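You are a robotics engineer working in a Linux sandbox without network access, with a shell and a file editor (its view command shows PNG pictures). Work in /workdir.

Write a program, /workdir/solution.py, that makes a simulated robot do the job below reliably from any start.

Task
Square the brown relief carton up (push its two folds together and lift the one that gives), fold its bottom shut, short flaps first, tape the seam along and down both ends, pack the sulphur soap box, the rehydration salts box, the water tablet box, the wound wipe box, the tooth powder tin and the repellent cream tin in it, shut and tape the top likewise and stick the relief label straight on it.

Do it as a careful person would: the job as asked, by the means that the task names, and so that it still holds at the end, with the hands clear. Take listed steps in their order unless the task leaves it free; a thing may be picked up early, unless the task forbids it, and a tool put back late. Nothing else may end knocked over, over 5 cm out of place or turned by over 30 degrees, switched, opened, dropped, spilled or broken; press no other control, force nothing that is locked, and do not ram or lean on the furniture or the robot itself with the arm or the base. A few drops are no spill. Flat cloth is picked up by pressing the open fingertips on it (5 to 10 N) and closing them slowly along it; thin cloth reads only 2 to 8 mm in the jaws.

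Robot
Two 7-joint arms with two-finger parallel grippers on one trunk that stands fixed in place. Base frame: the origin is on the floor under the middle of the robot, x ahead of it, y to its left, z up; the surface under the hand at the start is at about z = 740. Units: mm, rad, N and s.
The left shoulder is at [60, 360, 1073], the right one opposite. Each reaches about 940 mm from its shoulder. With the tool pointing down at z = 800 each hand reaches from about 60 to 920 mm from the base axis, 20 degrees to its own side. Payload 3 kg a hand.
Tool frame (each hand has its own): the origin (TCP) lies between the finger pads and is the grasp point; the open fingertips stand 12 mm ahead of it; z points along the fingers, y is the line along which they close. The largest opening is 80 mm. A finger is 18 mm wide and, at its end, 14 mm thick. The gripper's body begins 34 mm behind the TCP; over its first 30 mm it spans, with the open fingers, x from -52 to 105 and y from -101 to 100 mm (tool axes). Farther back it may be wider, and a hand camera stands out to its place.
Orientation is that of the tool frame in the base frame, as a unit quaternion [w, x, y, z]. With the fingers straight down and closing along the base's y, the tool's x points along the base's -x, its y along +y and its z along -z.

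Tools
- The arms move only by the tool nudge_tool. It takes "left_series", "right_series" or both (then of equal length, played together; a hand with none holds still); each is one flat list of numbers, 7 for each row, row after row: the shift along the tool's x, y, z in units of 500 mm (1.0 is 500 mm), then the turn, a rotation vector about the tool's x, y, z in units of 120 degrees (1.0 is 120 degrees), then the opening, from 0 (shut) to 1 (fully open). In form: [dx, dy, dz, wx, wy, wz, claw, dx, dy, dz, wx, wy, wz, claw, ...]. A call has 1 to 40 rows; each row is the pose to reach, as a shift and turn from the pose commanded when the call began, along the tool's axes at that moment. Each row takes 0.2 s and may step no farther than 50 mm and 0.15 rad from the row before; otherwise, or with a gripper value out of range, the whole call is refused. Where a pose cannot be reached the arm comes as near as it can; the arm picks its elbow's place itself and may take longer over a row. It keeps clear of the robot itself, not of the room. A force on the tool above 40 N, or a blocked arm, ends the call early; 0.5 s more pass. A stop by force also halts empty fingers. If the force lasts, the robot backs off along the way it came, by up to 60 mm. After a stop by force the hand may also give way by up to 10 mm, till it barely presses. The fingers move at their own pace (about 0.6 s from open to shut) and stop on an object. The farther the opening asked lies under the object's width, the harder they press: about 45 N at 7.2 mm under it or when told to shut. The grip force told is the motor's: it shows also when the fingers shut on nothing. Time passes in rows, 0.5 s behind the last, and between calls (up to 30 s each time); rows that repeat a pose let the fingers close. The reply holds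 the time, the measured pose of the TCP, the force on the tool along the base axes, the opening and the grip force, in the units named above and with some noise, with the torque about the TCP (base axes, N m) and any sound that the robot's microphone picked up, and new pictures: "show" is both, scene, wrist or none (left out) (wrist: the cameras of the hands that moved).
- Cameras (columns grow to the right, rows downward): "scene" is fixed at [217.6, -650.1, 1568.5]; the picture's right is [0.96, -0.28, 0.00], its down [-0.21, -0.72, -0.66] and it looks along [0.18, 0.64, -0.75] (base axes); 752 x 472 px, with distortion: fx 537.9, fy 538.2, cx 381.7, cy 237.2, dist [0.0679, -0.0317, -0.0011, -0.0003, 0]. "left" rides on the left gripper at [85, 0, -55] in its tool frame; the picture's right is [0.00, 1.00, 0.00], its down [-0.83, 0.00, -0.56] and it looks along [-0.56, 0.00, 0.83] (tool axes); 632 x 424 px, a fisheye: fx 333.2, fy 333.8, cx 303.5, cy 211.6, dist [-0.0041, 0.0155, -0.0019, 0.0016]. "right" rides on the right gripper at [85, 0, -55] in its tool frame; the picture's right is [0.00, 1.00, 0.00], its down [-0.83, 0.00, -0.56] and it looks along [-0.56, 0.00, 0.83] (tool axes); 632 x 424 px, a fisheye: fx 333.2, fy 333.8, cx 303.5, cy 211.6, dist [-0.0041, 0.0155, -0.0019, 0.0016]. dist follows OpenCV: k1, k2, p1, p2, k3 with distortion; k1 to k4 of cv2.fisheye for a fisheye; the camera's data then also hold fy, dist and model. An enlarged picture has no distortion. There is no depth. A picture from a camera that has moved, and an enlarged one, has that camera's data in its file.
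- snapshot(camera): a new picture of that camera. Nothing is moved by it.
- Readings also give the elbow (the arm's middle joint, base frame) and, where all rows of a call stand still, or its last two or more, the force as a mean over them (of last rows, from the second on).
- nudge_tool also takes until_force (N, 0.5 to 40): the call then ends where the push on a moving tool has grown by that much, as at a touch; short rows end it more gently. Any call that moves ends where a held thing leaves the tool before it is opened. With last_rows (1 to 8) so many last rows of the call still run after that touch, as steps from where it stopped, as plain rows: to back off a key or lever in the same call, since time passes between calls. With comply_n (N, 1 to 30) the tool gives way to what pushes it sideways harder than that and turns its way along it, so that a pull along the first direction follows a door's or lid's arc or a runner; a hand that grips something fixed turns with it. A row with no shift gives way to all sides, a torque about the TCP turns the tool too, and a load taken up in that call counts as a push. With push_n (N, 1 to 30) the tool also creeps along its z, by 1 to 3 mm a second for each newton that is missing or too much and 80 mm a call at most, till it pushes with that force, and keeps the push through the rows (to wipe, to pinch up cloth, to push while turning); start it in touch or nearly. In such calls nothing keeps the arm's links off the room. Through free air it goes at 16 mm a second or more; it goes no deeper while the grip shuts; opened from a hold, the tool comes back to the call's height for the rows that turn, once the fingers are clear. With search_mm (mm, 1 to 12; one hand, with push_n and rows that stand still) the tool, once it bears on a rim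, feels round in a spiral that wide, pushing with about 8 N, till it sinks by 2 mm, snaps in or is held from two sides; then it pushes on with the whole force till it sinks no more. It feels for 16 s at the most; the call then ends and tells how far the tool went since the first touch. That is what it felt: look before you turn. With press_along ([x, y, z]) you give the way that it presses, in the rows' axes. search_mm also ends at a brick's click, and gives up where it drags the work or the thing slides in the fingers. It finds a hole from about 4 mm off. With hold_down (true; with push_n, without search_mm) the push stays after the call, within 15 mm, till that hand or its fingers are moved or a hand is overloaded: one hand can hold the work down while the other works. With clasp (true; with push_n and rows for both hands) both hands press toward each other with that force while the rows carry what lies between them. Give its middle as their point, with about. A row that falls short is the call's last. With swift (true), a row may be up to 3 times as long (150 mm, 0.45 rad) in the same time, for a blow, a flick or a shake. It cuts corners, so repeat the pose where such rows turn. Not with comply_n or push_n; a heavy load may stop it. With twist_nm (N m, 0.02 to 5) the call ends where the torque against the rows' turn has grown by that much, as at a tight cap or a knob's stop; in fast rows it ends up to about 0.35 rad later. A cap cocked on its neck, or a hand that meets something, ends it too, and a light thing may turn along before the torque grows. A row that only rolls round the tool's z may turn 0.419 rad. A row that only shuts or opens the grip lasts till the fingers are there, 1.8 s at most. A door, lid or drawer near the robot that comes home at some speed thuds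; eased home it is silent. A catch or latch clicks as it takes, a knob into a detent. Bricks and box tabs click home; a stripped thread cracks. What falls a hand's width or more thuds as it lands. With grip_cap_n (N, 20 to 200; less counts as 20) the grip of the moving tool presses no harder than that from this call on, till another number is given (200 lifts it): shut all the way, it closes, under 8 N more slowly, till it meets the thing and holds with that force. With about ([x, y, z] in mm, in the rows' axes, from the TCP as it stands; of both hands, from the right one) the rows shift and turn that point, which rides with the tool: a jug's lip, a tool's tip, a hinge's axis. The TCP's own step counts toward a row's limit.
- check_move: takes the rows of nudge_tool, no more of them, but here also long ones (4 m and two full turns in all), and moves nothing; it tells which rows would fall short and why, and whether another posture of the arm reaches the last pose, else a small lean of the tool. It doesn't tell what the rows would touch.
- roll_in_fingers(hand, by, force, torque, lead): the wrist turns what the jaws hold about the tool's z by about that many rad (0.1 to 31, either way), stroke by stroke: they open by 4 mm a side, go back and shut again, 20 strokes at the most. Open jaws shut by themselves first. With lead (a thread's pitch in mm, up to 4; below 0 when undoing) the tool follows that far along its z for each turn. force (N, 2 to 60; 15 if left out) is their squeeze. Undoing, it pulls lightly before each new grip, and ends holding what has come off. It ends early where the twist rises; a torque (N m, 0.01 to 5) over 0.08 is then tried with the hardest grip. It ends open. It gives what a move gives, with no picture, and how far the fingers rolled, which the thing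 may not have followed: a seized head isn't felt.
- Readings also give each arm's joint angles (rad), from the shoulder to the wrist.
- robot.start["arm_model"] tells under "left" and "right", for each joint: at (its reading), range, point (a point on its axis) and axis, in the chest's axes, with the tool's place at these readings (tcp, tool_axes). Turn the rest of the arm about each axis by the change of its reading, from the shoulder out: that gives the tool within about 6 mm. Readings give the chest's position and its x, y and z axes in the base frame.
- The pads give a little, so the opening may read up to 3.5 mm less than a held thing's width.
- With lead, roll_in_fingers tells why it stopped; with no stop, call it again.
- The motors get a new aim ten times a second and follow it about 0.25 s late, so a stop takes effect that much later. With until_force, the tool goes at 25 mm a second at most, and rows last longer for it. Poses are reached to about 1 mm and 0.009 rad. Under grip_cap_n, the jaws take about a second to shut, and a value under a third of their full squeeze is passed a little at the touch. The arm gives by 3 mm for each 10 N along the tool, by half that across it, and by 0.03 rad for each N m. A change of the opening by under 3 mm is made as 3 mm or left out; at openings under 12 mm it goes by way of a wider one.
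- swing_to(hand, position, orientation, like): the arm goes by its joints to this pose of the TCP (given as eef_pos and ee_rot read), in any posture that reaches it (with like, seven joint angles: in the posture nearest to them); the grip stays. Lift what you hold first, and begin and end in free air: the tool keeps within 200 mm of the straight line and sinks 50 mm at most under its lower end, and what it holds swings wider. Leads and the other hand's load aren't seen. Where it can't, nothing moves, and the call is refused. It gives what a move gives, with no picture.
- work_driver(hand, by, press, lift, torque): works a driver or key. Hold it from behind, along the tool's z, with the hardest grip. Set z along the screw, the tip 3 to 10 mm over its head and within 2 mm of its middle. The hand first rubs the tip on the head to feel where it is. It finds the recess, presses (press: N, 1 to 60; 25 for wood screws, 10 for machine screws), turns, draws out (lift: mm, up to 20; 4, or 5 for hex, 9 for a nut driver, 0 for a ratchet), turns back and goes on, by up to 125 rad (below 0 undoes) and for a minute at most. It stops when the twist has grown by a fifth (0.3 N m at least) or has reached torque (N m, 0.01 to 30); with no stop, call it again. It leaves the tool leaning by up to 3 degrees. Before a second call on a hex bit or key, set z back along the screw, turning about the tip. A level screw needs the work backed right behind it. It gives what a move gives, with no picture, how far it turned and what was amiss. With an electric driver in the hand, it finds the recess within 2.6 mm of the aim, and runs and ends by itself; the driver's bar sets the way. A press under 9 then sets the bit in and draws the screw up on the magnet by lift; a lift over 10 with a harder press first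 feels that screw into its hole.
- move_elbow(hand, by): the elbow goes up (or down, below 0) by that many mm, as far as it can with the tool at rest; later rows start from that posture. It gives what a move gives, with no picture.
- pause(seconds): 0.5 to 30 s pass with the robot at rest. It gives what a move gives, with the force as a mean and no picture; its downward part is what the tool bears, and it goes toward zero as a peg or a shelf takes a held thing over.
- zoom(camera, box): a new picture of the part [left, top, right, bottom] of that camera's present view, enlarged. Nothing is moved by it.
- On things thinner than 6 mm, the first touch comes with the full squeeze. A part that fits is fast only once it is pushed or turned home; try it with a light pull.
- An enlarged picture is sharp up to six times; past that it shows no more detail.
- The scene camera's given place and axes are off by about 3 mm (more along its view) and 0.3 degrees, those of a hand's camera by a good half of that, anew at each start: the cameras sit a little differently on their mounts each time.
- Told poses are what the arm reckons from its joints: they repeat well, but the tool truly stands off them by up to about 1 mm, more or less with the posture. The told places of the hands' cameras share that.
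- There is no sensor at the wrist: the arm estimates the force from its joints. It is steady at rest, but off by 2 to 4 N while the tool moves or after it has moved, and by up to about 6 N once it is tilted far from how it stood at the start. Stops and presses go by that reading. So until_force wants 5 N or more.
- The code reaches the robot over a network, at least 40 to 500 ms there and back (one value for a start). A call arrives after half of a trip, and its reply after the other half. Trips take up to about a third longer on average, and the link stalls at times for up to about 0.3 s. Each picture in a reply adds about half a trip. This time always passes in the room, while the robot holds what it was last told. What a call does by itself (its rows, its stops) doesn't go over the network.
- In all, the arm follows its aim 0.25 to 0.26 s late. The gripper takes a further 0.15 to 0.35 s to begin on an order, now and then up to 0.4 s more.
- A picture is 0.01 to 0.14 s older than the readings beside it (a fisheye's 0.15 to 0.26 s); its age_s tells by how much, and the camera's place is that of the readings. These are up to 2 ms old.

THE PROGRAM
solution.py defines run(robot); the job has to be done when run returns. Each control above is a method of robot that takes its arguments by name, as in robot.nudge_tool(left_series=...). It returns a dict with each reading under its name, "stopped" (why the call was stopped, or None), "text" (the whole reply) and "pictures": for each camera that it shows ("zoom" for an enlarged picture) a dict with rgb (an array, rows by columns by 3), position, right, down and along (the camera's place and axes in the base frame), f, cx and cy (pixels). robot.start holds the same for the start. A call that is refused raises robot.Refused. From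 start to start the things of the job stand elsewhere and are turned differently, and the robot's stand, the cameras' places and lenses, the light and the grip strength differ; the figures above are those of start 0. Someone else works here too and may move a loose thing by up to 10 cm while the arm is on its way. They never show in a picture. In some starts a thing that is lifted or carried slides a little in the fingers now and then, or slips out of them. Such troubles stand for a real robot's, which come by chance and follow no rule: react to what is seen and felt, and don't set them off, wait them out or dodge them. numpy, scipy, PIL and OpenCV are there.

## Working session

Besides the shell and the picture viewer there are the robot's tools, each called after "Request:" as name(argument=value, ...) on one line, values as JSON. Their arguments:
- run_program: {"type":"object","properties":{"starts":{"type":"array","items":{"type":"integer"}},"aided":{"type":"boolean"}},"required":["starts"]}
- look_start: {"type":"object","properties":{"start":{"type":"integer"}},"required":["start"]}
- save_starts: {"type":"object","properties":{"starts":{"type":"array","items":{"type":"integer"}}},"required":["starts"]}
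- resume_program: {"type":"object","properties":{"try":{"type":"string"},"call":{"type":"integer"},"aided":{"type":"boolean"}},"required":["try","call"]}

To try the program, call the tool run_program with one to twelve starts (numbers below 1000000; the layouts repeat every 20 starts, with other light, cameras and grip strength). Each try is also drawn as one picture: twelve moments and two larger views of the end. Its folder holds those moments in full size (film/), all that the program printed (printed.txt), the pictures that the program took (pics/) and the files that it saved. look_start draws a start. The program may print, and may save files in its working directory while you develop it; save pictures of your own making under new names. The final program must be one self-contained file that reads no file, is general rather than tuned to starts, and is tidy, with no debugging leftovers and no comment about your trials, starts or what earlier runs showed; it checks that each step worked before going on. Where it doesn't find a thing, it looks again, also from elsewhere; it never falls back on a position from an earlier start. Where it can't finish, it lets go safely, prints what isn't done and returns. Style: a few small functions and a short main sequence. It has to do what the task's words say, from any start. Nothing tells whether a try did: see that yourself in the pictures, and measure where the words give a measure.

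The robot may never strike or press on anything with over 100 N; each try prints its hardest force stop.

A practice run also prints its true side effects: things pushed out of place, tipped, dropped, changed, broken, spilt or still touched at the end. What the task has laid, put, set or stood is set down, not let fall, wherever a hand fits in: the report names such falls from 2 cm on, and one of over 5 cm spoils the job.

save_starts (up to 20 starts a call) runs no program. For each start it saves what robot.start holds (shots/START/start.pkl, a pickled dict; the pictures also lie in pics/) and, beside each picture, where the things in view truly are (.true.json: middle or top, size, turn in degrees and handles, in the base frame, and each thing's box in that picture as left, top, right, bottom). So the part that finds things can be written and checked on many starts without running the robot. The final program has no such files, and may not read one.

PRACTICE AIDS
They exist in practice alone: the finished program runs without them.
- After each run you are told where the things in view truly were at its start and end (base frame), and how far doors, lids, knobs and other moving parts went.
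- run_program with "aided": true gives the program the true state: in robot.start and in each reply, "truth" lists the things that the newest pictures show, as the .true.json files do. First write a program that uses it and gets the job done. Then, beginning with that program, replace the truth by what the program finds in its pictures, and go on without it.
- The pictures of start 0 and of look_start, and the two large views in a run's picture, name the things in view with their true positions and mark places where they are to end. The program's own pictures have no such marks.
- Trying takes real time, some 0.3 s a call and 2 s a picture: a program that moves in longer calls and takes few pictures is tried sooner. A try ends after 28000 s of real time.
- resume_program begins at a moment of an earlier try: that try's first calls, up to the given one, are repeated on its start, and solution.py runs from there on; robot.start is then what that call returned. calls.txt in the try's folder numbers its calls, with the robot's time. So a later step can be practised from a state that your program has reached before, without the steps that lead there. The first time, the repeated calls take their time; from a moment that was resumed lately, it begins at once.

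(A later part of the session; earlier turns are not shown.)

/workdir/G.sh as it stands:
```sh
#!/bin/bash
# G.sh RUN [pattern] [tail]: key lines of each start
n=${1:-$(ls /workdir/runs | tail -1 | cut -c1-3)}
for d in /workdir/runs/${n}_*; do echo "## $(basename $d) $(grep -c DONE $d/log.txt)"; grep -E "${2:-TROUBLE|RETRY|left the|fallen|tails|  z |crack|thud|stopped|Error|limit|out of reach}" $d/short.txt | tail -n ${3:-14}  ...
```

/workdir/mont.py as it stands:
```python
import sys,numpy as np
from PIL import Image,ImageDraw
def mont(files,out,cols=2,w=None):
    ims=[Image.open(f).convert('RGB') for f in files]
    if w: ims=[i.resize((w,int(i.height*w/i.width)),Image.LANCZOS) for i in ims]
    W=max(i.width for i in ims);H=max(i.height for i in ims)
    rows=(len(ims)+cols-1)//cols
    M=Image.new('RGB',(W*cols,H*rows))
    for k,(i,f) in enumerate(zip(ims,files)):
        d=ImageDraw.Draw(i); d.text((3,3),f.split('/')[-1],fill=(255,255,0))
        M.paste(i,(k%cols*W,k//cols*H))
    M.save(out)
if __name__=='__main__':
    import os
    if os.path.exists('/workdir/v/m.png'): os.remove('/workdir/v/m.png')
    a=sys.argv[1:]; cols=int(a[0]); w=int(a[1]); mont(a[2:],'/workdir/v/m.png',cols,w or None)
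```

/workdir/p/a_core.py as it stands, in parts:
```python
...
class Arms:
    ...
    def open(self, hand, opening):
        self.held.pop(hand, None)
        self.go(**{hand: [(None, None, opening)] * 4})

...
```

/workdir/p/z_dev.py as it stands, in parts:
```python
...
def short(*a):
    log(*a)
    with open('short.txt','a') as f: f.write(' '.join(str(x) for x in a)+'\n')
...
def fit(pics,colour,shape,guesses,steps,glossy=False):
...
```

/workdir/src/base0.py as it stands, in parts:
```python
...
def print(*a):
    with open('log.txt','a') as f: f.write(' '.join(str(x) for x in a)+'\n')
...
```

Request:
run_program(starts=[13,14,15,16,17,18,19], aided=true)

```text
start 13: the program ran to its end; ended at 40 s after 21 calls; force stops 0; side effects: none; picture: runs/113_start13/film.png
truly, at the start (base frame, mm): brown relief carton middle [499.0, -118.0, 742.0], turned -80.0 degrees; sulphur soap box middle [387.0, 60.0, 754.0], turned -27.0 degrees; brown relief carton inside top [460.0, -125.0, 838.0], turned -80.0 degrees; rehydration salts box middle [722.0, 307.0, 756.0], turned 33.0 degrees; water tablet box middle [386.0, 143.0, 752.0], turned -10.0 degrees; wound wipe box middle [536.0, 74.0, 755.0], turned -112.0 degrees; tooth powder tin middle [534.0, 289.0, 757.0], turned 113.0 degrees; repellent cream tin middle [521.0, 176.0, 754.0], turned 162.0 degrees; relief label middle [628.0, 98.0, 815.0], turned -81.0 degrees; brown relief carton back wall middle [531.0, -305.0, 752.0], turned to 178.0 degrees (shut 90.0, open 0.0); brown relief carton right wall middle [533.0, -320.0, 745.0], turned to 2.0 degrees (shut 90.0, open 0.0); brown relief carton back top flap middle [623.0, -290.0, 752.0], turned to 0.0 degrees (shut 90.0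, open 0.0); brown relief carton back bottom flap middle [438.0, -321.0, 752.0], turned to 0.0 degrees (shut 90.0, open 0.0); brown relief carton right top flap middle [622.0, -305.0, 745.0], turned to -0.0 degrees (shut 90.0, open 0.0); brown relief carton right bottom flap middle [445.0, -335.0, 745.0], turned to -0.0 degrees (shut 90.0, open 0.0); label feeder middle [656.0, 103.0, 777.0], turned -81.0 degrees
truly, at the end (base frame, mm): brown relief carton middle [499.0, -118.0, 742.0], turned -80.0 degrees; sulphur soap box middle [387.0, 60.0, 754.0], turned -27.0 degrees; brown relief carton inside top [460.0, -125.0, 838.0], turned -80.0 degrees; rehydration salts box middle [722.0, 307.0, 756.0], turned 33.0 degrees; water tablet box middle [386.0, 143.0, 752.0], turned -10.0 degrees; wound wipe box middle [536.0, 74.0, 755.0], turned -112.0 degrees; tooth powder tin middle [534.0, 289.0, 757.0], turned 113.0 degrees; repellent cream tin middle [521.0, 176.0, 754.0], turned 162.0 degrees; relief label middle [628.0, 98.0, 815.0], turned -81.0 degrees; label feeder middle [656.0, 103.0, 777.0], turned -81.0 degrees; brown relief carton back bottom flap middle [438.0, -321.0, 752.0], turned to 0.0 degrees (shut 90.0, open 0.0); brown relief carton back wall middle [531.0, -305.0, 752.0], turned to 178.0 degrees (shut 90.0, open 0.0)
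truly, parts that move: brown relief carton back wall turns from 90 (shut) to 0 (open) degrees: 178 at the start, 178 to 178 on the way, 178 at the end; brown relief carton right wall turns from 90 (shut) to 0 (open) degrees: 2 at the start, 2 to 2 on the way, 2 at the end; brown relief carton back top flap turns from 90 (shut) to 0 (open) degrees: 0 at the start, 0 to 0 on the way, 0 at the end; brown relief carton back bottom flap turns from 90 (shut) to 0 (open) degrees: 0 at the start, 0 to 0 on the way, 0 at the end; brown relief carton right top flap turns from 90 (shut) to 0 (open) degrees: -0 at the start, -0 to -0 on the way, -0 at the end; brown relief carton right bottom flap turns from 90 (shut) to 0 (open) degrees: -0 at the start, -0 to -0 on the way, -0 at the end

start 14: the program ran to its end; ended at 1203 s after 398 calls; force stops 1, the hardest at 41 N; side effects: none; picture: runs/113_start14/film.png
truly, at the start (base frame, mm): brown relief carton middle [543.0, -70.0, 742.0], turned -82.0 degrees; sulphur soap box middle [427.0, 424.0, 754.0], turned 177.0 degrees; brown relief carton inside top [504.0, -76.0, 838.0], turned -82.0 degrees; rehydration salts box middle [501.0, 317.0, 756.0], turned -134.0 degrees; water tablet box middle [416.0, 283.0, 752.0], turned -94.0 degrees; wound wipe box middle [517.0, 197.0, 755.0], turned -154.0 degrees; tooth powder tin middle [652.0, 412.0, 757.0], turned -103.0 degrees; repellent cream tin middle [611.0, 332.0, 754.0], turned 160.0 degrees; relief label middle [634.0, 172.0, 815.0], turned -75.0 degrees; brown relief carton back wall middle [570.0, -258.0, 752.0], turned to 178.0 degrees (shut 90.0, open 0.0); brown relief carton left wall middle [541.0, -55.0, 749.0], turned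 to 2.0 degrees (shut 90.0, open 0.0); brown relief carton back top flap middle [663.0, -245.0, 752.0], turned to 0.0 degrees (shut 90.0, open 0.0); brown relief carton right wall middle [573.0, -273.0, 745.0], turned to 2.0 degrees (shut 90.0, open 0.0); brown relief carton left top flap middle [630.0, -42.0, 749.0], turned to 0.0 degrees (shut 90.0, open 0.0); brown relief carton front top flap middle [636.0, -57.0, 742.0], turned to 0.0 degrees (shut 90.0, open 0.0); brown relief carton back bottom flap middle [478.0, -271.0, 752.0], turned to 0.0 degrees (shut 90.0, open 0.0)
truly, at the end (base frame, mm): brown relief carton middle [535.0, -15.0, 787.0], turned -23.0 degrees; relief label middle [519.0, -61.0, 835.0], turned -114.0 degrees; brown relief carton back top flap middle [477.0, -149.0, 833.0], turned to 89.9 degrees (shut 90.0, open 0.0); brown relief carton right top flap middle [555.0, -129.0, 829.0], turned to 89.9 degrees (shut 90.0, open 0.0); brown relief carton left top flap middle [438.0, -79.0, 829.0], turned to 89.9 degrees (shut 90.0, open 0.0); brown relief carton front top flap middle [516.0, -59.0, 833.0], turned to 90.1 degrees (shut 90.0, open 0.0); brown relief carton back wall middle [458.0, -193.0, 787.0], turned to 90.0 degrees (shut 90.0, open 0.0); brown relief carton right wall middle [599.0, -148.0, 787.0], turned to 90.0 degrees (shut 90.0, open 0.0); brown relief carton left wall middle [394.0, -60.0, 787.0], turned to 90.0 degrees (shut 90.0, open 0.0); label feeder middle [661.0, 179.0, 777.0], turned -75.0 degrees
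truly, parts that move: brown relief carton back wall turns from 90 (shut) to 0 (open) degrees: 178 at the start, 45 to 178 on the way, 90 at the end; brown relief carton left wall turns from 90 (shut) to 0 (open) degrees: 2 at the start, 2 to 135 on the way, 90 at the end; brown relief carton back top flap turns from 90 (shut) to 0 (open) degrees: 0 at the start, -98.8 to 90.2 on the way, 89.9 at the end; brown relief carton right wall turns from 90 (shut) to 0 (open) degrees: 2 at the start, 2 to 135 on the way, 90 at the end; brown relief carton left top flap turns from 90 (shut) to 0 (open) degrees: 0 at the start, 0 to 101 on the way, 89.9 at the end; brown relief carton front top flap turns from 90 (shut) to 0 (open) degrees: 0 at the start, -99.5 to 90.7 on the way, 90.1 at the end; brown relief carton back bottom flap turns from 90 (shut) to 0 (open) degrees: 0 at the start, 0 to 90.3 on the way, 90 at the end; brown relief carton right bottom flap turns from 90 (shut) to 0 (open) degrees: -0 at the start, -0 to 146.6 on the way, 89.8 at the end
Trying again: stopped in row 19 (left hand): the force on the tool passed its limit at 41 N (the readings are from after the stop); the commanded pose is now the measured one
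Trying again: the carton did not stay square
Trying again: a pose was out of reach

start 15: the program ran to its end; ended at 45 s after 25 calls; force stops 0; side effects: none; picture: runs/113_start15/film.png
truly, at the start (base frame, mm): brown relief carton middle [530.0, -264.0, 742.0], turned -79.0 degrees; sulphur soap box middle [396.0, -105.0, 754.0], turned -109.0 degrees; brown relief carton inside top [491.0, -271.0, 838.0], turned -79.0 degrees; rehydration salts box middle [766.0, 114.0, 756.0], turned 64.0 degrees; water tablet box middle [514.0, 139.0, 752.0], turned -55.0 degrees; wound wipe box middle [490.0, -62.0, 755.0], turned -99.0 degrees; tooth powder tin middle [489.0, 224.0, 757.0], turned -6.0 degrees; repellent cream tin middle [605.0, 232.0, 754.0], turned 2.0 degrees; relief label middle [626.0, -37.0, 815.0], turned -90.0 degrees; brown relief carton left bottom flap middle [438.0, -266.0, 749.0], turned to 0.0 degrees (shut 90.0, open 0.0); brown relief carton front bottom flap middle [437.0, -281.0, 742.0], turned to 0.0 degrees (shut 90.0, open 0.0); brown relief carton left wall middle [527.0, -249.0, 749.0], turned to 2.0 degrees (shut 90.0, open 0.0); brown relief carton back bottom flap middle [472.0, -468.0, 752.0], turned to 0.0 degrees (shut 90.0, open 0.0); brown relief carton back wall middle [565.0, -451.0, 752.0], turned to 178.0 degrees (shut 90.0, open 0.0); brown relief carton right bottom flap middle [479.0, -482.0, 745.0], turned to -0.0 degrees (shut 90.0, open 0.0); brown relief carton left top flap middle [615.0, -233.0, 749.0], turned to 0.0 degrees (shut 90.0, open 0.0)
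truly, at the end (base frame, mm): brown relief carton middle [530.0, -264.0, 742.0], turned -79.0 degrees; sulphur soap box middle [396.0, -105.0, 754.0], turned -109.0 degrees; brown relief carton inside top [491.0, -271.0, 838.0], turned -79.0 degrees; rehydration salts box middle [766.0, 114.0, 756.0], turned 64.0 degrees; water tablet box middle [514.0, 139.0, 752.0], turned -55.0 degrees; wound wipe box middle [490.0, -62.0, 755.0], turned -99.0 degrees; tooth powder tin middle [489.0, 224.0, 757.0], turned -6.0 degrees; repellent cream tin middle [605.0, 232.0, 754.0], turned 2.0 degrees; relief label middle [626.0, -37.0, 815.0], turned -90.0 degrees; red tape gun middle [602.0, -691.0, 769.0], turned -18.0 degrees; brown relief carton right bottom flap middle [479.0, -482.0, 745.0], turned to -0.0 degrees (shut 90.0, open 0.0); brown relief carton back bottom flap middle [472.0, -468.0, 752.0], turned to 0.0 degrees (shut 90.0, open 0.0); brown relief carton back wall middle [565.0, -451.0, 752.0], turned to 178.0 degrees (shut 90.0, open 0.0); brown relief carton back top flap middle [657.0, -433.0, 752.0], turned to 0.0 degrees (shut 90.0, open 0.0); label feeder middle [654.0, -37.0, 777.0], turned -90.0 degrees
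truly, parts that move: brown relief carton left bottom flap turns from 90 (shut) to 0 (open) degrees: 0 at the start, 0 to 0 on the way, 0 at the end; brown relief carton front bottom flap turns from 90 (shut) to 0 (open) degrees: 0 at the start, 0 to 0 on the way, 0 at the end; brown relief carton left wall turns from 90 (shut) to 0 (open) degrees: 2 at the start, 2 to 2 on the way, 2 at the end; brown relief carton back bottom flap turns from 90 (shut) to 0 (open) degrees: 0 at the start, 0 to 0 on the way, 0 at the end; brown relief carton back wall turns from 90 (shut) to 0 (open) degrees: 178 at the start, 178 to 178 on the way, 178 at the end; brown relief carton right bottom flap turns from 90 (shut) to 0 (open) degrees: -0 at the start, -0 to -0 on the way, -0 at the end; brown relief carton left top flap turns from 90 (shut) to 0 (open) degrees: 0 at the start, 0 to 0 on the way, 0 at the end; brown relief carton back top flap turns from 90 (shut) to 0 (open) degrees: 0 at the start, 0 to 0 on the way, 0 at the end

start 16: the program ran to its end; ended at 1175 s after 420 calls; force stops 0; side effects: none; picture: runs/113_start16/film.png
truly, at the start (base frame, mm): brown relief carton middle [644.0, -76.0, 742.0], turned -95.0 degrees; sulphur soap box middle [534.0, 99.0, 754.0], turned -11.0 degrees; brown relief carton inside top [604.0, -72.0, 838.0], turned -95.0 degrees; rehydration salts box middle [445.0, 315.0, 756.0], turned 152.0 degrees; water tablet box middle [413.0, 216.0, 752.0], turned -117.0 degrees; wound wipe box middle [596.0, 334.0, 755.0], turned -139.0 degrees; tooth powder tin middle [714.0, 231.0, 757.0], turned -91.0 degrees; repellent cream tin middle [731.0, 310.0, 754.0], turned -135.0 degrees; relief label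 middle [666.0, 116.0, 815.0], turned -90.0 degrees; brown relief carton left bottom flap middle [555.0, -53.0, 749.0], turned to 0.0 degrees (shut 90.0, open 0.0); brown relief carton front bottom flap middle [550.0, -67.0, 742.0], turned to 0.0 degrees (shut 90.0, open 0.0); brown relief carton left wall middle [645.0, -61.0, 749.0], turned to 2.0 degrees (shut 90.0, open 0.0); brown relief carton back bottom flap middle [532.0, -256.0, 752.0], turned to 0.0 degrees (shut 90.0, open 0.0); brown relief carton right bottom flap middle [535.0, -272.0, 745.0], turned to -0.0 degrees (shut 90.0, open 0.0); brown relief carton back wall middle [626.0, -265.0, 752.0], turned to 178.0 degrees (shut 90.0, open 0.0); brown relief carton right wall middle [624.0, -280.0, 745.0], turned to 2.0 degrees (shut 90.0, open 0.0)
truly, at the end (base frame, mm): brown relief carton middle [546.0, -120.0, 787.0], turned -23.0 degrees; relief label middle [537.0, -171.0, 835.0], turned -114.0 degrees; brown relief carton back top flap middle [491.0, -254.0, 833.0], turned to 89.9 degrees (shut 90.0, open 0.0); brown relief carton left top flap middle [450.0, -184.0, 829.0], turned to 89.9 degrees (shut 90.0, open 0.0); brown relief carton front top flap middle [527.0, -164.0, 833.0], turned to 90.2 degrees (shut 90.0, open 0.0); brown relief carton right top flap middle [567.0, -235.0, 829.0], turned to 89.9 degrees (shut 90.0, open 0.0)
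truly, parts that move: brown relief carton left bottom flap turns from 90 (shut) to 0 (open) degrees: 0 at the start, 0 to 148.1 on the way, 89.8 at the end; brown relief carton front bottom flap turns from 90 (shut) to 0 (open) degrees: 0 at the start, -0.1 to 90.3 on the way, 90 at the end; brown relief carton left wall turns from 90 (shut) to 0 (open) degrees: 2 at the start, 2 to 134.5 on the way, 89.4 at the end; brown relief carton back bottom flap turns from 90 (shut) to 0 (open) degrees: 0 at the start, 0 to 90.3 on the way, 90 at the end; brown relief carton right bottom flap turns from 90 (shut) to 0 (open) degrees: -0 at the start, -0 to 144.3 on the way, 89.8 at the end; brown relief carton back wall turns from 90 (shut) to 0 (open) degrees: 178 at the start, 45.5 to 178 on the way, 90.6 at the end; brown relief carton right wall turns from 90 (shut) to 0 (open) degrees: 2 at the start, 2 to 134.5 on the way, 89.4 at the end; brown relief carton left top flap turns from 90 (shut) to 0 (open) degrees: 0 at the start, 0 to 99.3 on the way, 89.9 at the end

start 17: the program ran to its end; ended at 680 s after 264 calls; force stops 0; side effects: none; picture: runs/113_start17/film.png
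truly, at the start (base frame, mm): brown relief carton middle [387.0, -175.0, 742.0], turned -90.0 degrees; sulphur soap box middle [297.0, 211.0, 754.0], turned -5.0 degrees; brown relief carton inside top [347.0, -175.0, 838.0], turned -90.0 degrees; rehydration salts box middle [501.0, 220.0, 756.0], turned -17.0 degrees; water tablet box middle [307.0, 50.0, 752.0], turned -115.0 degrees; wound wipe box middle [411.0, 142.0, 755.0], turned 71.0 degrees; tooth powder tin middle [292.0, 140.0, 757.0], turned -169.0 degrees; repellent cream tin middle [548.0, 134.0, 754.0], turned -90.0 degrees; relief label middle [516.0, 16.0, 815.0], turned -90.0 degrees; brown relief carton left top flap middle [477.0, -160.0, 749.0], turned to 0.0 degrees (shut 90.0, open 0.0); brown relief carton front top flap middle [481.0, -175.0, 742.0], turned to 0.0 degrees (shut 90.0, open 0.0); carton leaflet middle [757.0, -280.0, 873.0], turned -90.0 degrees; brown relief carton left wall middle [387.0, -160.0, 749.0], turned to 2.0 degrees (shut 90.0, open 0.0); brown relief carton back top flap middle [480.0, -365.0, 752.0], turned to 0.0 degrees (shut 90.0, open 0.0); label feeder middle [544.0, 16.0, 777.0], turned -90.0 degrees; brown relief carton right top flap middle [476.0, -380.0, 745.0], turned to -0.0 degrees (shut 90.0, open 0.0)
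truly, at the end (base frame, mm): brown relief carton middle [400.0, -198.0, 787.0], turned 32.0 degrees; sulphur soap box middle [297.0, 211.0, 754.0], turned -5.0 degrees; brown relief carton inside top [452.0, -279.0, 748.0], turned 32.0 degrees; rehydration salts box middle [516.0, -294.0, 763.0], turned 33.0 degrees; water tablet box middle [391.0, -265.0, 759.0], turned -146.0 degrees; wound wipe box middle [463.0, -220.0, 762.0], turned -147.0 degrees; tooth powder tin middle [292.0, 140.0, 757.0], turned -169.0 degrees; repellent cream tin middle [548.0, 134.0, 754.0], turned -90.0 degrees; relief label middle [516.0, 16.0, 815.0], turned -90.0 degrees; label feeder middle [544.0, 16.0, 777.0], turned -90.0 degrees; brown relief carton front top flap middle [378.0, -162.0, 857.0], turned to -60.0 degrees (shut 90.0, open 0.0)
truly, parts that move: brown relief carton left top flap turns from 90 (shut) to 0 (open) degrees: 0 at the start, 0 to 0 on the way, 0 at the end; brown relief carton front top flap turns from 90 (shut) to 0 (open) degrees: 0 at the start, -100.2 to 1.7 on the way, -60 at the end; brown relief carton left wall turns from 90 (shut) to 0 (open) degrees: 2 at the start, 2 to 135 on the way, 90.9 at the end; brown relief carton back top flap turns from 90 (shut) to 0 (open) degrees: 0 at the start, -99.6 to 0.9 on the way, -59.5 at the end; brown relief carton right top flap turns from 90 (shut) to 0 (open) degrees: -0 at the start, -0 to -0 on the way, -0 at the end; brown relief carton back wall turns from 90 (shut) to 0 (open) degrees: 178 at the start, 45 to 178 on the way, 89.1 at the end; brown relief carton right wall turns from 90 (shut) to 0 (open) degrees: 2 at the start, 2 to 135 on the way, 90.9 at the end; brown relief carton back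 bottom flap turns from 90 (shut) to 0 (open) degrees: 0 at the start, 0 to 90.3 on the way, 90 at the end
Trying again: a pose was out of reach
Trying again: a pose was out of reach
Trying again: a pose was out of reach

start 18: the program ran to its end; ended at 498 s after 205 calls; force stops 0; side effects: relief carton back bottom is still touched; relief carton front bottom is still touched; picture: runs/113_start18/film.png
truly, at the start (base frame, mm): brown relief carton middle [528.0, -201.0, 742.0], turned -65.0 degrees; sulphur soap box middle [488.0, 115.0, 754.0], turned 52.0 degrees; brown relief carton inside top [492.0, -217.0, 838.0], turned -65.0 degrees; rehydration salts box middle [755.0, 233.0, 756.0], turned 175.0 degrees; water tablet box middle [507.0, 254.0, 752.0], turned 73.0 degrees; wound wipe box middle [603.0, 31.0, 755.0], turned -162.0 degrees; tooth powder tin middle [610.0, 198.0, 757.0], turned -156.0 degrees; repellent cream tin middle [790.0, 125.0, 754.0], turned 9.0 degrees; relief label middle [716.0, 16.0, 815.0], turned -90.0 degrees; brown relief carton back wall middle [606.0, -373.0, 752.0], turned to 178.0 degrees (shut 90.0, open 0.0); brown relief carton back top flap middle [692.0, -334.0, 752.0], turned to 0.0 degrees (shut 90.0, open 0.0); brown relief carton back bottom flap middle [521.0, -412.0, 752.0], turned to 0.0 degrees (shut 90.0, open 0.0); brown relief carton right bottom flap middle [531.0, -424.0, 745.0], turned to -0.0 degrees (shut 90.0, open 0.0); brown relief carton left wall middle [521.0, -187.0, 749.0], turned to 2.0 degrees (shut 90.0, open 0.0); brown relief carton front top flap middle [613.0, -162.0, 742.0], turned to 0.0 degrees (shut 90.0, open 0.0); brown relief carton left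 top flap middle [603.0, -149.0, 749.0], turned to 0.0 degrees (shut 90.0, open 0.0)
truly, at the end (base frame, mm): brown relief carton middle [498.0, -142.0, 881.0], turned -147.0 degrees; sulphur soap box middle [488.0, 115.0, 754.0], turned 52.0 degrees; brown relief carton inside top [550.0, -223.0, 921.0], turned -147.0 degrees; rehydration salts box middle [755.0, 233.0, 756.0], turned 175.0 degrees; water tablet box middle [507.0, 254.0, 752.0], turned 73.0 degrees; wound wipe box middle [603.0, 31.0, 755.0], turned -162.0 degrees; tooth powder tin middle [610.0, 198.0, 757.0], turned -156.0 degrees; repellent cream tin middle [790.0, 125.0, 754.0], turned 9.0 degrees; relief label middle [716.0, 16.0, 815.0], turned -90.0 degrees; brown relief carton right bottom flap middle [497.0, -258.0, 923.0], turned to 90.0 degrees (shut 90.0, open 0.0); brown relief carton right wall middle [457.0, -284.0, 881.0], turned to 90.1 degrees (shut 90.0, open 0.0); brown relief carton front bottom flap middle [524.0, -183.0, 927.0], turned to 90.2 degrees (shut 90.0, open 0.0); brown relief carton back bottom flap middle [577.0, -264.0, 927.0], turned to 90.2 degrees (shut 90.0, open 0.0); brown relief carton left bottom flap middle [604.0, -189.0, 923.0], turned to 90.0 degrees (shut 90.0, open 0.0); brown relief carton back wall middle [604.0, -304.0, 881.0], turned to 89.9 degrees (shut 90.0, open 0.0); brown relief carton right top flap middle [457.0, -284.0, 791.0], turned to -0.0 degrees (shut 90.0, open 0.0)
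truly, parts that move: brown relief carton back wall turns from 90 (shut) to 0 (open) degrees: 178 at the start, 45.2 to 178 on the way, 89.9 at the end; brown relief carton back top flap turns from 90 (shut) to 0 (open) degrees: 0 at the start, 0 to 1 on the way, 1 at the end; brown relief carton back bottom flap turns from 90 (shut) to 0 (open) degrees: 0 at the start, 0 to 90.2 on the way, 90.2 at the end; brown relief carton right bottom flap turns from 90 (shut) to 0 (open) degrees: -0 at the start, -0 to 146.1 on the way, 90 at the end; brown relief carton left wall turns from 90 (shut) to 0 (open) degrees: 2 at the start, 2 to 134.8 on the way, 90.2 at the end; brown relief carton front top flap turns from 90 (shut) to 0 (open) degrees: 0 at the start, 0 to 1.1 on the way, 1 at the end; brown relief carton left top flap turns from 90 (shut) to 0 (open) degrees: 0 at the start, 0 to 0 on the way, -0 at the end; brown relief carton right wall turns from 90 (shut) to 0 (open) degrees: 2 at the start, 2 to 91.9 on the way, 90.1 at the end
Trying again: a pose was out of reach
Trying again: a thing was nowhere to be seen
Trying again: a thing was nowhere to be seen

start 19: the program ran to its end; ended at 676 s after 298 calls; force stops 1, the hardest at 42 N; side effects: relief carton back bottom is still touched; relief carton front bottom is still touched; picture: runs/113_start19/film.png
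truly, at the start (base frame, mm): brown relief carton middle [601.0, -200.0, 742.0], turned -100.0 degrees; sulphur soap box middle [514.0, -3.0, 754.0], turned -74.0 degrees; brown relief carton inside top [562.0, -193.0, 838.0], turned -100.0 degrees; rehydration salts box middle [614.0, -23.0, 756.0], turned -97.0 degrees; water tablet box middle [674.0, 210.0, 752.0], turned 104.0 degrees; wound wipe box middle [609.0, 98.0, 755.0], turned -24.0 degrees; tooth powder tin middle [481.0, 86.0, 757.0], turned -2.0 degrees; repellent cream tin middle [803.0, 138.0, 754.0], turned 15.0 degrees; relief label middle [744.0, 12.0, 815.0], turned -100.0 degrees; brown relief carton back bottom flap middle [474.0, -370.0, 752.0], turned to 0.0 degrees (shut 90.0, open 0.0); brown relief carton right bottom flap middle [475.0, -385.0, 745.0], turned to -0.0 degrees (shut 90.0, open 0.0); brown relief carton back wall middle [566.0, -387.0, 752.0], turned to 178.0 degrees (shut 90.0, open 0.0); brown relief carton front bottom flap middle [508.0, -183.0, 742.0], turned to 0.0 degrees (shut 90.0, open 0.0); brown relief carton left bottom flap middle [515.0, -169.0, 749.0], turned to 0.0 degrees (shut 90.0, open 0.0); brown relief carton left wall middle [603.0, -185.0, 749.0], turned to 2.0 degrees (shut 90.0, open 0.0); brown relief carton back top flap middle [659.0, -404.0, 752.0], turned to 0.0 degrees (shut 90.0, open 0.0)
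truly, at the end (base frame, mm): brown relief carton middle [499.0, -144.0, 881.0], turned -146.0 degrees; sulphur soap box middle [535.0, 152.0, 754.0], turned 180.0 degrees; brown relief carton inside top [553.0, -225.0, 921.0], turned -146.0 degrees; rehydration salts box middle [595.0, 241.0, 756.0], turned -135.0 degrees; water tablet box middle [674.0, 210.0, 752.0], turned 104.0 degrees; wound wipe box middle [609.0, 98.0, 755.0], turned -24.0 degrees; tooth powder tin middle [481.0, 86.0, 757.0], turned -2.0 degrees; repellent cream tin middle [803.0, 138.0, 754.0], turned 15.0 degrees; relief label middle [744.0, 12.0, 815.0], turned -100.0 degrees; brown relief carton right bottom flap middle [499.0, -262.0, 923.0], turned to 90.0 degrees (shut 90.0, open 0.0); brown relief carton right wall middle [458.0, -288.0, 881.0], turned to 88.6 degrees (shut 90.0, open 0.0); brown relief carton back bottom flap middle [576.0, -268.0, 927.0], turned to 90.2 degrees (shut 90.0, open 0.0); brown relief carton front bottom flap middle [526.0, -184.0, 927.0], turned to 90.2 degrees (shut 90.0, open 0.0); brown relief carton left bottom flap middle [604.0, -190.0, 923.0], turned to 90.0 degrees (shut 90.0, open 0.0); brown relief carton back wall middle [603.0, -308.0, 881.0], turned to 91.4 degrees (shut 90.0, open 0.0); brown relief carton right top flap middle [458.0, -288.0, 791.0], turned to 0.1 degrees (shut 90.0, open 0.0)
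truly, parts that move: brown relief carton back bottom flap turns from 90 (shut) to 0 (open) degrees: 0 at the start, 0 to 90.2 on the way, 90.2 at the end; brown relief carton right bottom flap turns from 90 (shut) to 0 (open) degrees: -0 at the start, -0 to 146.2 on the way, 90 at the end; brown relief carton back wall turns from 90 (shut) to 0 (open) degrees: 178 at the start, 45.1 to 178 on the way, 91.4 at the end; brown relief carton front bottom flap turns from 90 (shut) to 0 (open) degrees: 0 at the start, -0.2 to 90.2 on the way, 90.2 at the end; brown relief carton left bottom flap turns from 90 (shut) to 0 (open) degrees: 0 at the start, -0.3 to 146.9 on the way, 90 at the end; brown relief carton left wall turns from 90 (shut) to 0 (open) degrees: 2 at the start, 2 to 134.9 on the way, 88.6 at the end; brown relief carton back top flap turns from 90 (shut) to 0 (open) degrees: 0 at the start, 0 to 1 on the way, 1 at the end; brown relief carton left top flap turns from 90 (shut) to 0 (open) degrees: 0 at the start, 0 to 0.3 on the way, 0.2 at the end
Trying again: stopped in row 20 (left hand): the force on the tool passed its limit at 42 N (the readings are from after the stop); the commanded pose is now the measured one
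Trying again: the carton did not stay square
Trying again: a pose was out of reach
Trying again: a thing was nowhere to be seen
Trying again: a thing was nowhere to be seen
```

```bash
cd /workdir && ./G.sh 113; for s in 13 15; do echo; cat runs/113_start$s/short.txt | cut -c1-200 | tail -22; done
```

```text
## 113_start13 0
TROUBLE 20 a thing was nowhere to be seen ['__init__:664', 'find_things:687', 'search:598']
## 113_start14 0
51[115] l[427,131,781] F[1,1,1] q[0.5,0.3,0.1,2.6,-0.2,0.3,-0.9] r[435,-288,854] F[0,1,1] q[0.7,-0.0,-0.5,2.8,-0.0,0.4,-1.4] in row 19 (left hand): the force on the tool passed its limit at 41 N (the readings are from after the st
RETRY 51 stopped in row 19 (left hand): the force on the tool passed its limit at 41 N (the readings are from after the stop); the commanded pose is now the measured one ['square_up:763', 'touched:206']
RETRY 66 the carton did not stay square ['square_up:767', 'find_tube:623']
  z 3.3 11.2 22.9
  tails,centre [62, 62, -1.1, 1.1]
  z 1.3 11.3 22.7
  tails,centre [60, 73, 1.1, -1.1]
   394 TEXT ['left hand out of reach, approached as far as the arm can: row 11 (row 11: joint 5, 6 at its end (1 is at the shoulder); short by 21.0 mm and 0.122 rad)']
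RETRY 394 a pose was out of reach ['stick_label:1385', 'carton_views:615', 'look_round:607']
   397 TEXT ['left hand out of reach, approached as far as the arm can: row 2 (row 2: joint 5, 6 at its end (1 is at the shoulder); short by 19.0 mm and 0.105 rad)']
TROUBLE 397 a pose was out of reach ['steps:1527', 'attempt:1432', 'find_box:632', 'carton_views:615', 'look_round:607', 'check:31']
## 113_start15 0
TROUBLE 24 a thing was nowhere to be seen ['__init__:664', 'find_things:687', 'search:598']
## 113_start16 1
  z 3.7 10.9 24.3
  tails,centre [62, 64, 1.1, -0.4]
  z 1.5 10.8 24.4
  tails,centre [60, 22, 1.1, 1.1]
## 113_start17 0
  z 1.1 8.9 29.1
  tails,centre [64, 62, 0.3, -0.4]
   230 TEXT ['right hand out of reach, approached as far as the arm can: row 2 (row 2: the arm would meet the other arm; short by 29.0 mm and 0.0 rad)']
RETRY 230 a pose was out of reach ['pack:1314', 'grab:1211', 'travel:256']
   241 TEXT ['right hand out of reach, approached as far as the arm can: row 2 (row 2: the arm would meet the other arm; short by 29.0 mm and 0.0 rad)']
RETRY 241 a pose was out of reach ['pack:1314', 'grab:1211', 'travel:256']
   252 TEXT ['right hand out of reach, approached as far as the arm can: row 2 (row 2: the arm would meet the other arm; short by 29.0 mm and 0.0 rad)']
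RETRY 252 a pose was out of reach ['pack:1314', 'grab:1211', 'travel:256']
   263 TEXT ['right hand out of reach, approached as far as the arm can: row 2 (row 2: the arm would meet the other arm; short by 28.0 mm and 0.0 rad)']
TROUBLE 263 a pose was out of reach ['steps:1527', 'attempt:1435', 'pack:1314', 'grab:1211', 'travel:256', 'check:31']
## 113_start18 0
   116 TEXT ['right hand out of reach, approached as far as the arm can: row 12 (row 12: the arm is stretched; short by 14.0 mm and 0.052 rad)']
   117 TEXT ['right hand out of reach, approached as far as the arm can: row 1 (row 1: the arm is stretched; short by 6.0 mm and 0.0 rad)']
RETRY 117 a pose was out of reach ['tape_shut:1125', 'use_gun:1017']
RETRY 148 a thing was nowhere to be seen ['tape_shut:1125', 'use_gun:1007', 'take_gun:927', 'search:598']
RETRY 176 a thing was nowhere to be seen ['tape_shut:1125', 'use_gun:1007', 'take_gun:927', 'search:598']
TROUBLE 203 a thing was nowhere to be seen ['steps:1527', 'attempt:1435', 'tape_shut:1125', 'use_gun:1007', 'take_gun:927', 'search:598']
## 113_start19 0
66[109] r[575,-747,795] F[-2,0,0] w0.0 q[-0.4,0.7,-0.2,1.9,0.9,0.4,-1.4] in row 6 (right hand): the held thing left the tool; the commanded pose is now the measured one
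  fallen@82 [648, -664, 1, 27, 1, 0] 11219 | [611,-674,769] y1 t0
122[204] l[533,-93,787] F[-2,-1,2] q[0.4,0.8,0.4,1.7,-0.4,0.7,-0.5] r[536,-510,867] F[-1,2,-1] q[-0.0,0.2,-0.3,2.4,0.1,0.5,-1.9] in row 20 (left hand): the force on the tool passed its limit at 42 N (the readings are from after th
RETRY 122 stopped in row 20 (left hand): the force on the tool passed its limit at 42 N (the readings are from after the stop); the commanded pose is now the measured one ['square_up:763', 'touched:206']
   132 TEXT ['heard: thud']
RETRY 137 the carton did not stay square ['square_up:767', 'find_tube:623']
   209 TEXT ['right hand out of reach, approached as far as the arm can: row 12 (row 12: the arm is stretched; short by 31.0 mm and 0.122 rad)']
   210 TEXT ['right hand out of reach, approached as far as the arm can: row 1 (row 1: the arm is stretched; short by 6.0 mm and 0.0 rad)']
RETRY 210 a pose was out of reach ['tape_shut:1125', 'use_gun:1017']
RETRY 241 a thing was nowhere to be seen ['tape_shut:1125', 'use_gun:1007', 'take_gun:927', 'search:598']
RETRY 269 a thing was nowhere to be seen ['tape_shut:1125', 'use_gun:1007', 'take_gun:927', 'search:598']
TROUBLE 296 a thing was nowhere to be seen ['steps:1527', 'attempt:1435', 'tape_shut:1125', 'use_gun:1007', 'take_gun:927', 'search:598']

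  cal left 0.991 [4. 3.] [0.58 0.57 0.57]
  cal right 0.999 [4. 4.] [0.8  0.84 0.87]
  fit@8 carton (498,-117,9.7)  0.96 | C[499,-118,742] y-80 t0 I[460,-125,838] kw 178
  fit@8 gun (538,-509,-15.6)  0.95 | 
  fit@8 relief label (628,100,9.2)  0.77 | [628,98,815] y-81 t0
  fit@8 soap (386,60,153.8)  0.91 | [387,60,754] y-27 t0
  fit@8 salts (724,310,32.6)  0.59 | [722,307,756] y33 t0
  fit@12 salts (723,309,32.9)  0.55 | [722,307,756] y33 t0
  fit@16 salts (723,309,33.3)  0.55 | [722,307,756] y33 t0
  fit@20 salts (723,311,32.8)  0.57 | [722,307,756] y33 t0
TROUBLE 20 a thing was nowhere to be seen ['__init__:664', 'find_things:687', 'search:598']

  cal left 0.992 [3. 1.] [0.69 0.66 0.64]
  cal right 1.0 [-1.  0.] [0.79 0.83 0.87]
  fit@8 carton (531,-266,10.5)  0.97 | C[530,-264,742] y-79 t0 I[491,-271,838]
  fit@8 gun (572,-686,147.5)  0.53 | 
  fit@12 gun (604,-690,-18.4)  0.96 | [602,-691,769] y-18 t0
  fit@12 relief label (627,-38,0.2)  0.85 | [626,-37,815] y-90 t0
  fit@12 soap (397,-106,70.7)  0.98 | [396,-105,754] y-109 t0
  fit@12 salts (770,113,65.2)  0.60 | [766,114,756] y64 t0
  fit@16 salts (769,113,65.0)  0.54 | [766,114,756] y64 t0
  fit@20 salts (768,112,64.2)  0.59 | [766,114,756] y64 t0
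  fit@24 salts (770,114,62.9)  0.55 | [766,114,756] y64 t0
TROUBLE 24 a thing was nowhere to be seen ['__init__:664', 'find_things:687', 'search:598']
```

```bash
cd /workdir && python3 mont.py 4 400 runs/113_start13/fit_012_salts.jpg runs/113_start13/fit_016_salts.jpg runs/113_start13/fit_020_salts.jpg runs/113_start15/fit_016_salts.jpg runs/113_start15/fit_020_salts.jpg runs/113_start15/fit_024_salts.jpg runs/113_start13/pics/012_left.png runs/113_start15/pics/016_left.png; ls runs/113_start13/pics; cat off.py; grep -h "salts" runs/11[23]_*/short.txt | grep fit@ | awk '{print $1,$4}' | tr '\n' ' '
```

```text
000_left.json
000_left.png
000_right.json
000_right.png
000_scene.json
000_scene.png
004_left.json
004_left.png
004_right.json
004_right.png
008_left.json
008_left.png
008_right.json
008_right.png
011_left.json
011_left.png
011_right.json
011_right.png
016_left.json
016_left.png
021_left.json
021_left.png
026_left.json
026_left.png
027_scene.json
027_scene.png
"""offline: the program's code plus loaders for a run's pictures"""
import glob,json,pickle,time,sys
exec(''.join(open(f).read() for f in sorted(glob.glob('/workdir/p/[a-y]_*.py'))))
def short(*a): print(*a)
from PIL import Image
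def load(run,name):
    d=glob.glob(f'/workdir/runs/{run}*')[0]; 
    return loadf(f'{d}/pics/{name}.png',d)
def loadf(f,d):
    pic=json.load(open(f[:-4]+'.json')); pic['rgb']=np.array(Image.open(f).convert('RGB')); h=f[:-4].split('_')[-1]
    sq=pickle.load(open(d+'/bench.pkl','rb'))[0]
    axes=np.array([pic["right"], pic["down"], pic["along"]]); pic['position']=np.array(pic['position'])
    return dict(pic, axes=Rotation.from_rotvec(sq[h]).as_matrix().T @ axes, opening=80,rgb=cv2.GaussianBlur(np.float32(pic["rgb"] * sq['gain'][h]), (0, 0), 0.7))
def overlay(views,solids,k=1.4):
    ims=[]
    for v in views:
        im=np.uint8(np.clip(k*cv2.cvtColor(cv2.merge([v.hue,v.sat,v.val]),cv2.COLOR_HSV2BGR),0,255))
        for s in solids: cv2.drawContours(im,cv2.findContours(v.cover([s]),cv2.RETR_LIST,cv2.CHAIN_APPROX_NONE)[0],-1,(255,0,255),1)
        ims.append(im)
    return np.hstack(ims)
CASES=[('106_start7',(175,179,183),(700,-220)),('106_start7',(304,308,312),(640,-350)),('100_start5',(86,90,95),(560,-600)),('100_start7',(172,176,180),(330,-790)),('100_start10',(391,396,400),(700,-290))]
import os
def last3(run,n):
    d=glob.glob(f'/workdir/runs/{run}*')[0]; return sorted(glob.glob(d+'/pics/*_right.png'))
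fit@8 0.72 fit@181 0.92 fit@191 0.93 fit@8 0.72 fit@164 0.84 fit@174 0.92 fit@8 0.74 fit@202 0.90 fit@212 0.93 fit@8 0.51 fit@12 0.67 fit@168 0.71 fit@178 0.95 fit@8 0.69 fit@360 0.78 fit@373 0.76 fit@383 0.89 fit@8 0.89 fit@212 0.92 fit@222 0.90 fit@8 0.55 fit@12 0.48 fit@16 0.78 fit@172 0.75 fit@182 0.94 fit@8 0.55 fit@12 0.83 fit@221 0.84 fit@234 0.86 fit@244 0.94 fit@8 0.59 fit@12 0.55 fit@16 0.55 fit@20 0.57 fit@8 0.88 fit@207 0.95 fit@217 0.93 fit@12 0.60 fit@16 0.54 fit@20 0.59 fit@24 0.55 fit@20 0.41 fit@24 0.69 fit@184 0.78 fit@194 0.90 fit@8 0.50 fit@12 0.68 fit@187 0.77 fit@197 0.96 fit@8 0.86 fit@20 0.74 fit@40 0.79 Traceback (most recent call last):
  File "/workdir/mont.py", line 16, in <module>
    a=sys.argv[1:]; cols=int(a[0]); w=int(a[1]); mont(a[2:],'/workdir/v/m.png',cols,w or None)
                                                 ~~~~^^^^^^^^^^^^^^^^^^^^^^^^^^^^^^^^^^^^^^^^^
  File "/workdir/mont.py", line 4, in mont
    ims=[Image.open(f).convert('RGB') for f in files]
         ~~~~~~~~~~^^^
    fp = builtins.open(filename, "rb")
FileNotFoundError: [Errno 2] No such file or directory: 'runs/113_start13/pics/012_left.png'
```

View /workdir/v/m.png

```text
The path /workdir/v/m.png does not exist. Please provide a valid path.
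```

```bash
cd /workdir && python3 mont.py 4 400 runs/113_start13/fit_012_salts.jpg runs/113_start13/fit_016_salts.jpg runs/113_start13/fit_020_salts.jpg runs/113_start15/fit_016_salts.jpg runs/113_start15/fit_020_salts.jpg runs/113_start15/fit_024_salts.jpg runs/113_start13/pics/016_left.png runs/112_start3/fit_008_salts.jpg
```

```text
(no output)
```

View /workdir/v/m.png

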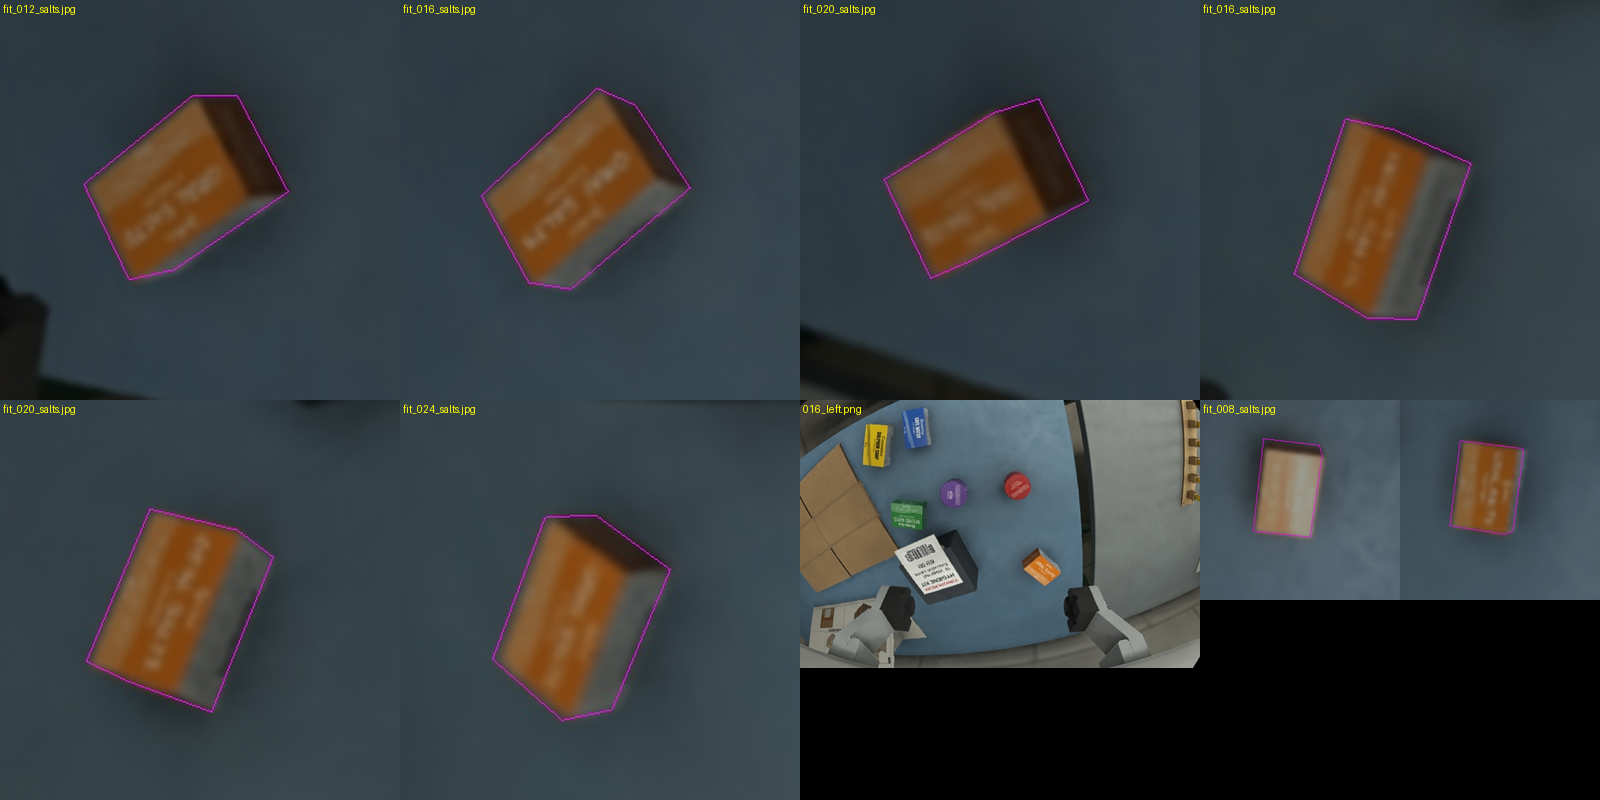

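```bash
cd /workdir && cat > t_match.py <<'E'
import glob,re,numpy as np,collections
rows=collections.defaultdict(list)
for f in sorted(glob.glob('runs/*/short.txt')):
    if int(f[5:8])<90: continue
    for l in open(f):
        m=re.match(r'\s+fit@(\d+) (soap|salts|water|wipe|tooth|repellent|gun|relief label) \((-?\d+),(-?\d+),(-?[\d.]+)\) (\[.*?\])? (\d\.\d\d) ?(-?\d+)? ?\| ?(\[(-?\d+),(-?\d+),(\d+)\])?',l)
        if not m: continue
        err=np.hypot(int(m[3])-int(m[10]),int(m[4])-int(m[11])) if m[9] else -1
        rows[m[2]+('*' if m[6] else '')].append((float(m[7]),round(err),f[5:-10],m[1]))
for k,v in rows.items():
    good=sorted(x for x in v if 0<=x[1]<12); bad=sorted((x for x in v if x[1]>=12),reverse=True); un=sorted(x for x in v if x[1]<0)
    print(k,len(v),'good lowest',[x[0] for x in good[:8]],'\n    bad highest',bad[:4],'\n    unknown',[x[0] for x in un[:30]])
E
python3 t_match.py
```

```text
gun 348 good lowest [0.85, 0.85, 0.86, 0.86, 0.86, 0.86, 0.86, 0.86] 
    bad highest [(0.42, 39, '100_start5', '71'), (0.41, 32, '100_start5', '67'), (0.36, 36, '100_start5', '75')] 
    unknown [0.0, 0.0, 0.0, 0.0, 0.0, 0.0, 0.0, 0.0, 0.0, 0.21, 0.23, 0.24, 0.27, 0.32, 0.36, 0.38, 0.42, 0.43, 0.43, 0.45, 0.5, 0.53, 0.57, 0.57, 0.57, 0.93, 0.93, 0.93, 0.94, 0.94]
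relief label 81 good lowest [0.09, 0.26, 0.27, 0.41, 0.47, 0.48, 0.51, 0.51] 
    bad highest [(0.42, 25, '112_start5', '491'), (0.0, 1483, '113_start16', '16'), (0.0, 238, '113_start19', '16'), (0.0, 27, '113_start16', '389')] 
    unknown []
soap 100 good lowest [0.69, 0.69, 0.69, 0.78, 0.78, 0.78, 0.79, 0.87] 
    bad highest [] 
    unknown []
water 88 good lowest [0.25, 0.36, 0.43, 0.43, 0.44, 0.53, 0.54, 0.55] 
    bad highest [] 
    unknown []
salts 105 good lowest [0.41, 0.48, 0.5, 0.5, 0.5, 0.5, 0.51, 0.54] 
    bad highest [] 
    unknown []
wipe 97 good lowest [0.58, 0.72, 0.72, 0.75, 0.76, 0.77, 0.78, 0.78] 
    bad highest [] 
    unknown []
tooth 84 good lowest [0.8, 0.8, 0.8, 0.81, 0.83, 0.83, 0.84, 0.84] 
    bad highest [] 
    unknown []
repellent 76 good lowest [0.82, 0.83, 0.83, 0.84, 0.84, 0.84, 0.84, 0.84] 
    bad highest [] 
    unknown []
wipe* 9 good lowest [0.88, 0.88, 0.91, 0.92, 0.95, 0.97] 
    bad highest [] 
    unknown [0.91, 0.92, 0.93]
tooth* 4 good lowest [0.92, 0.93, 0.94, 0.95] 
    bad highest [] 
    unknown []
soap* 15 good lowest [0.87, 0.91, 0.92, 0.93, 0.93, 0.94, 0.95, 0.95] 
    bad highest [(0.94, 13, '112_start10', '212'), (0.93, 12, '097_start7', '163'), (0.92, 13, '112_start6', '246')] 
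    unknown []
repellent* 4 good lowest [0.88, 0.91, 0.91, 0.92] 
    bad highest [] 
    unknown []
```

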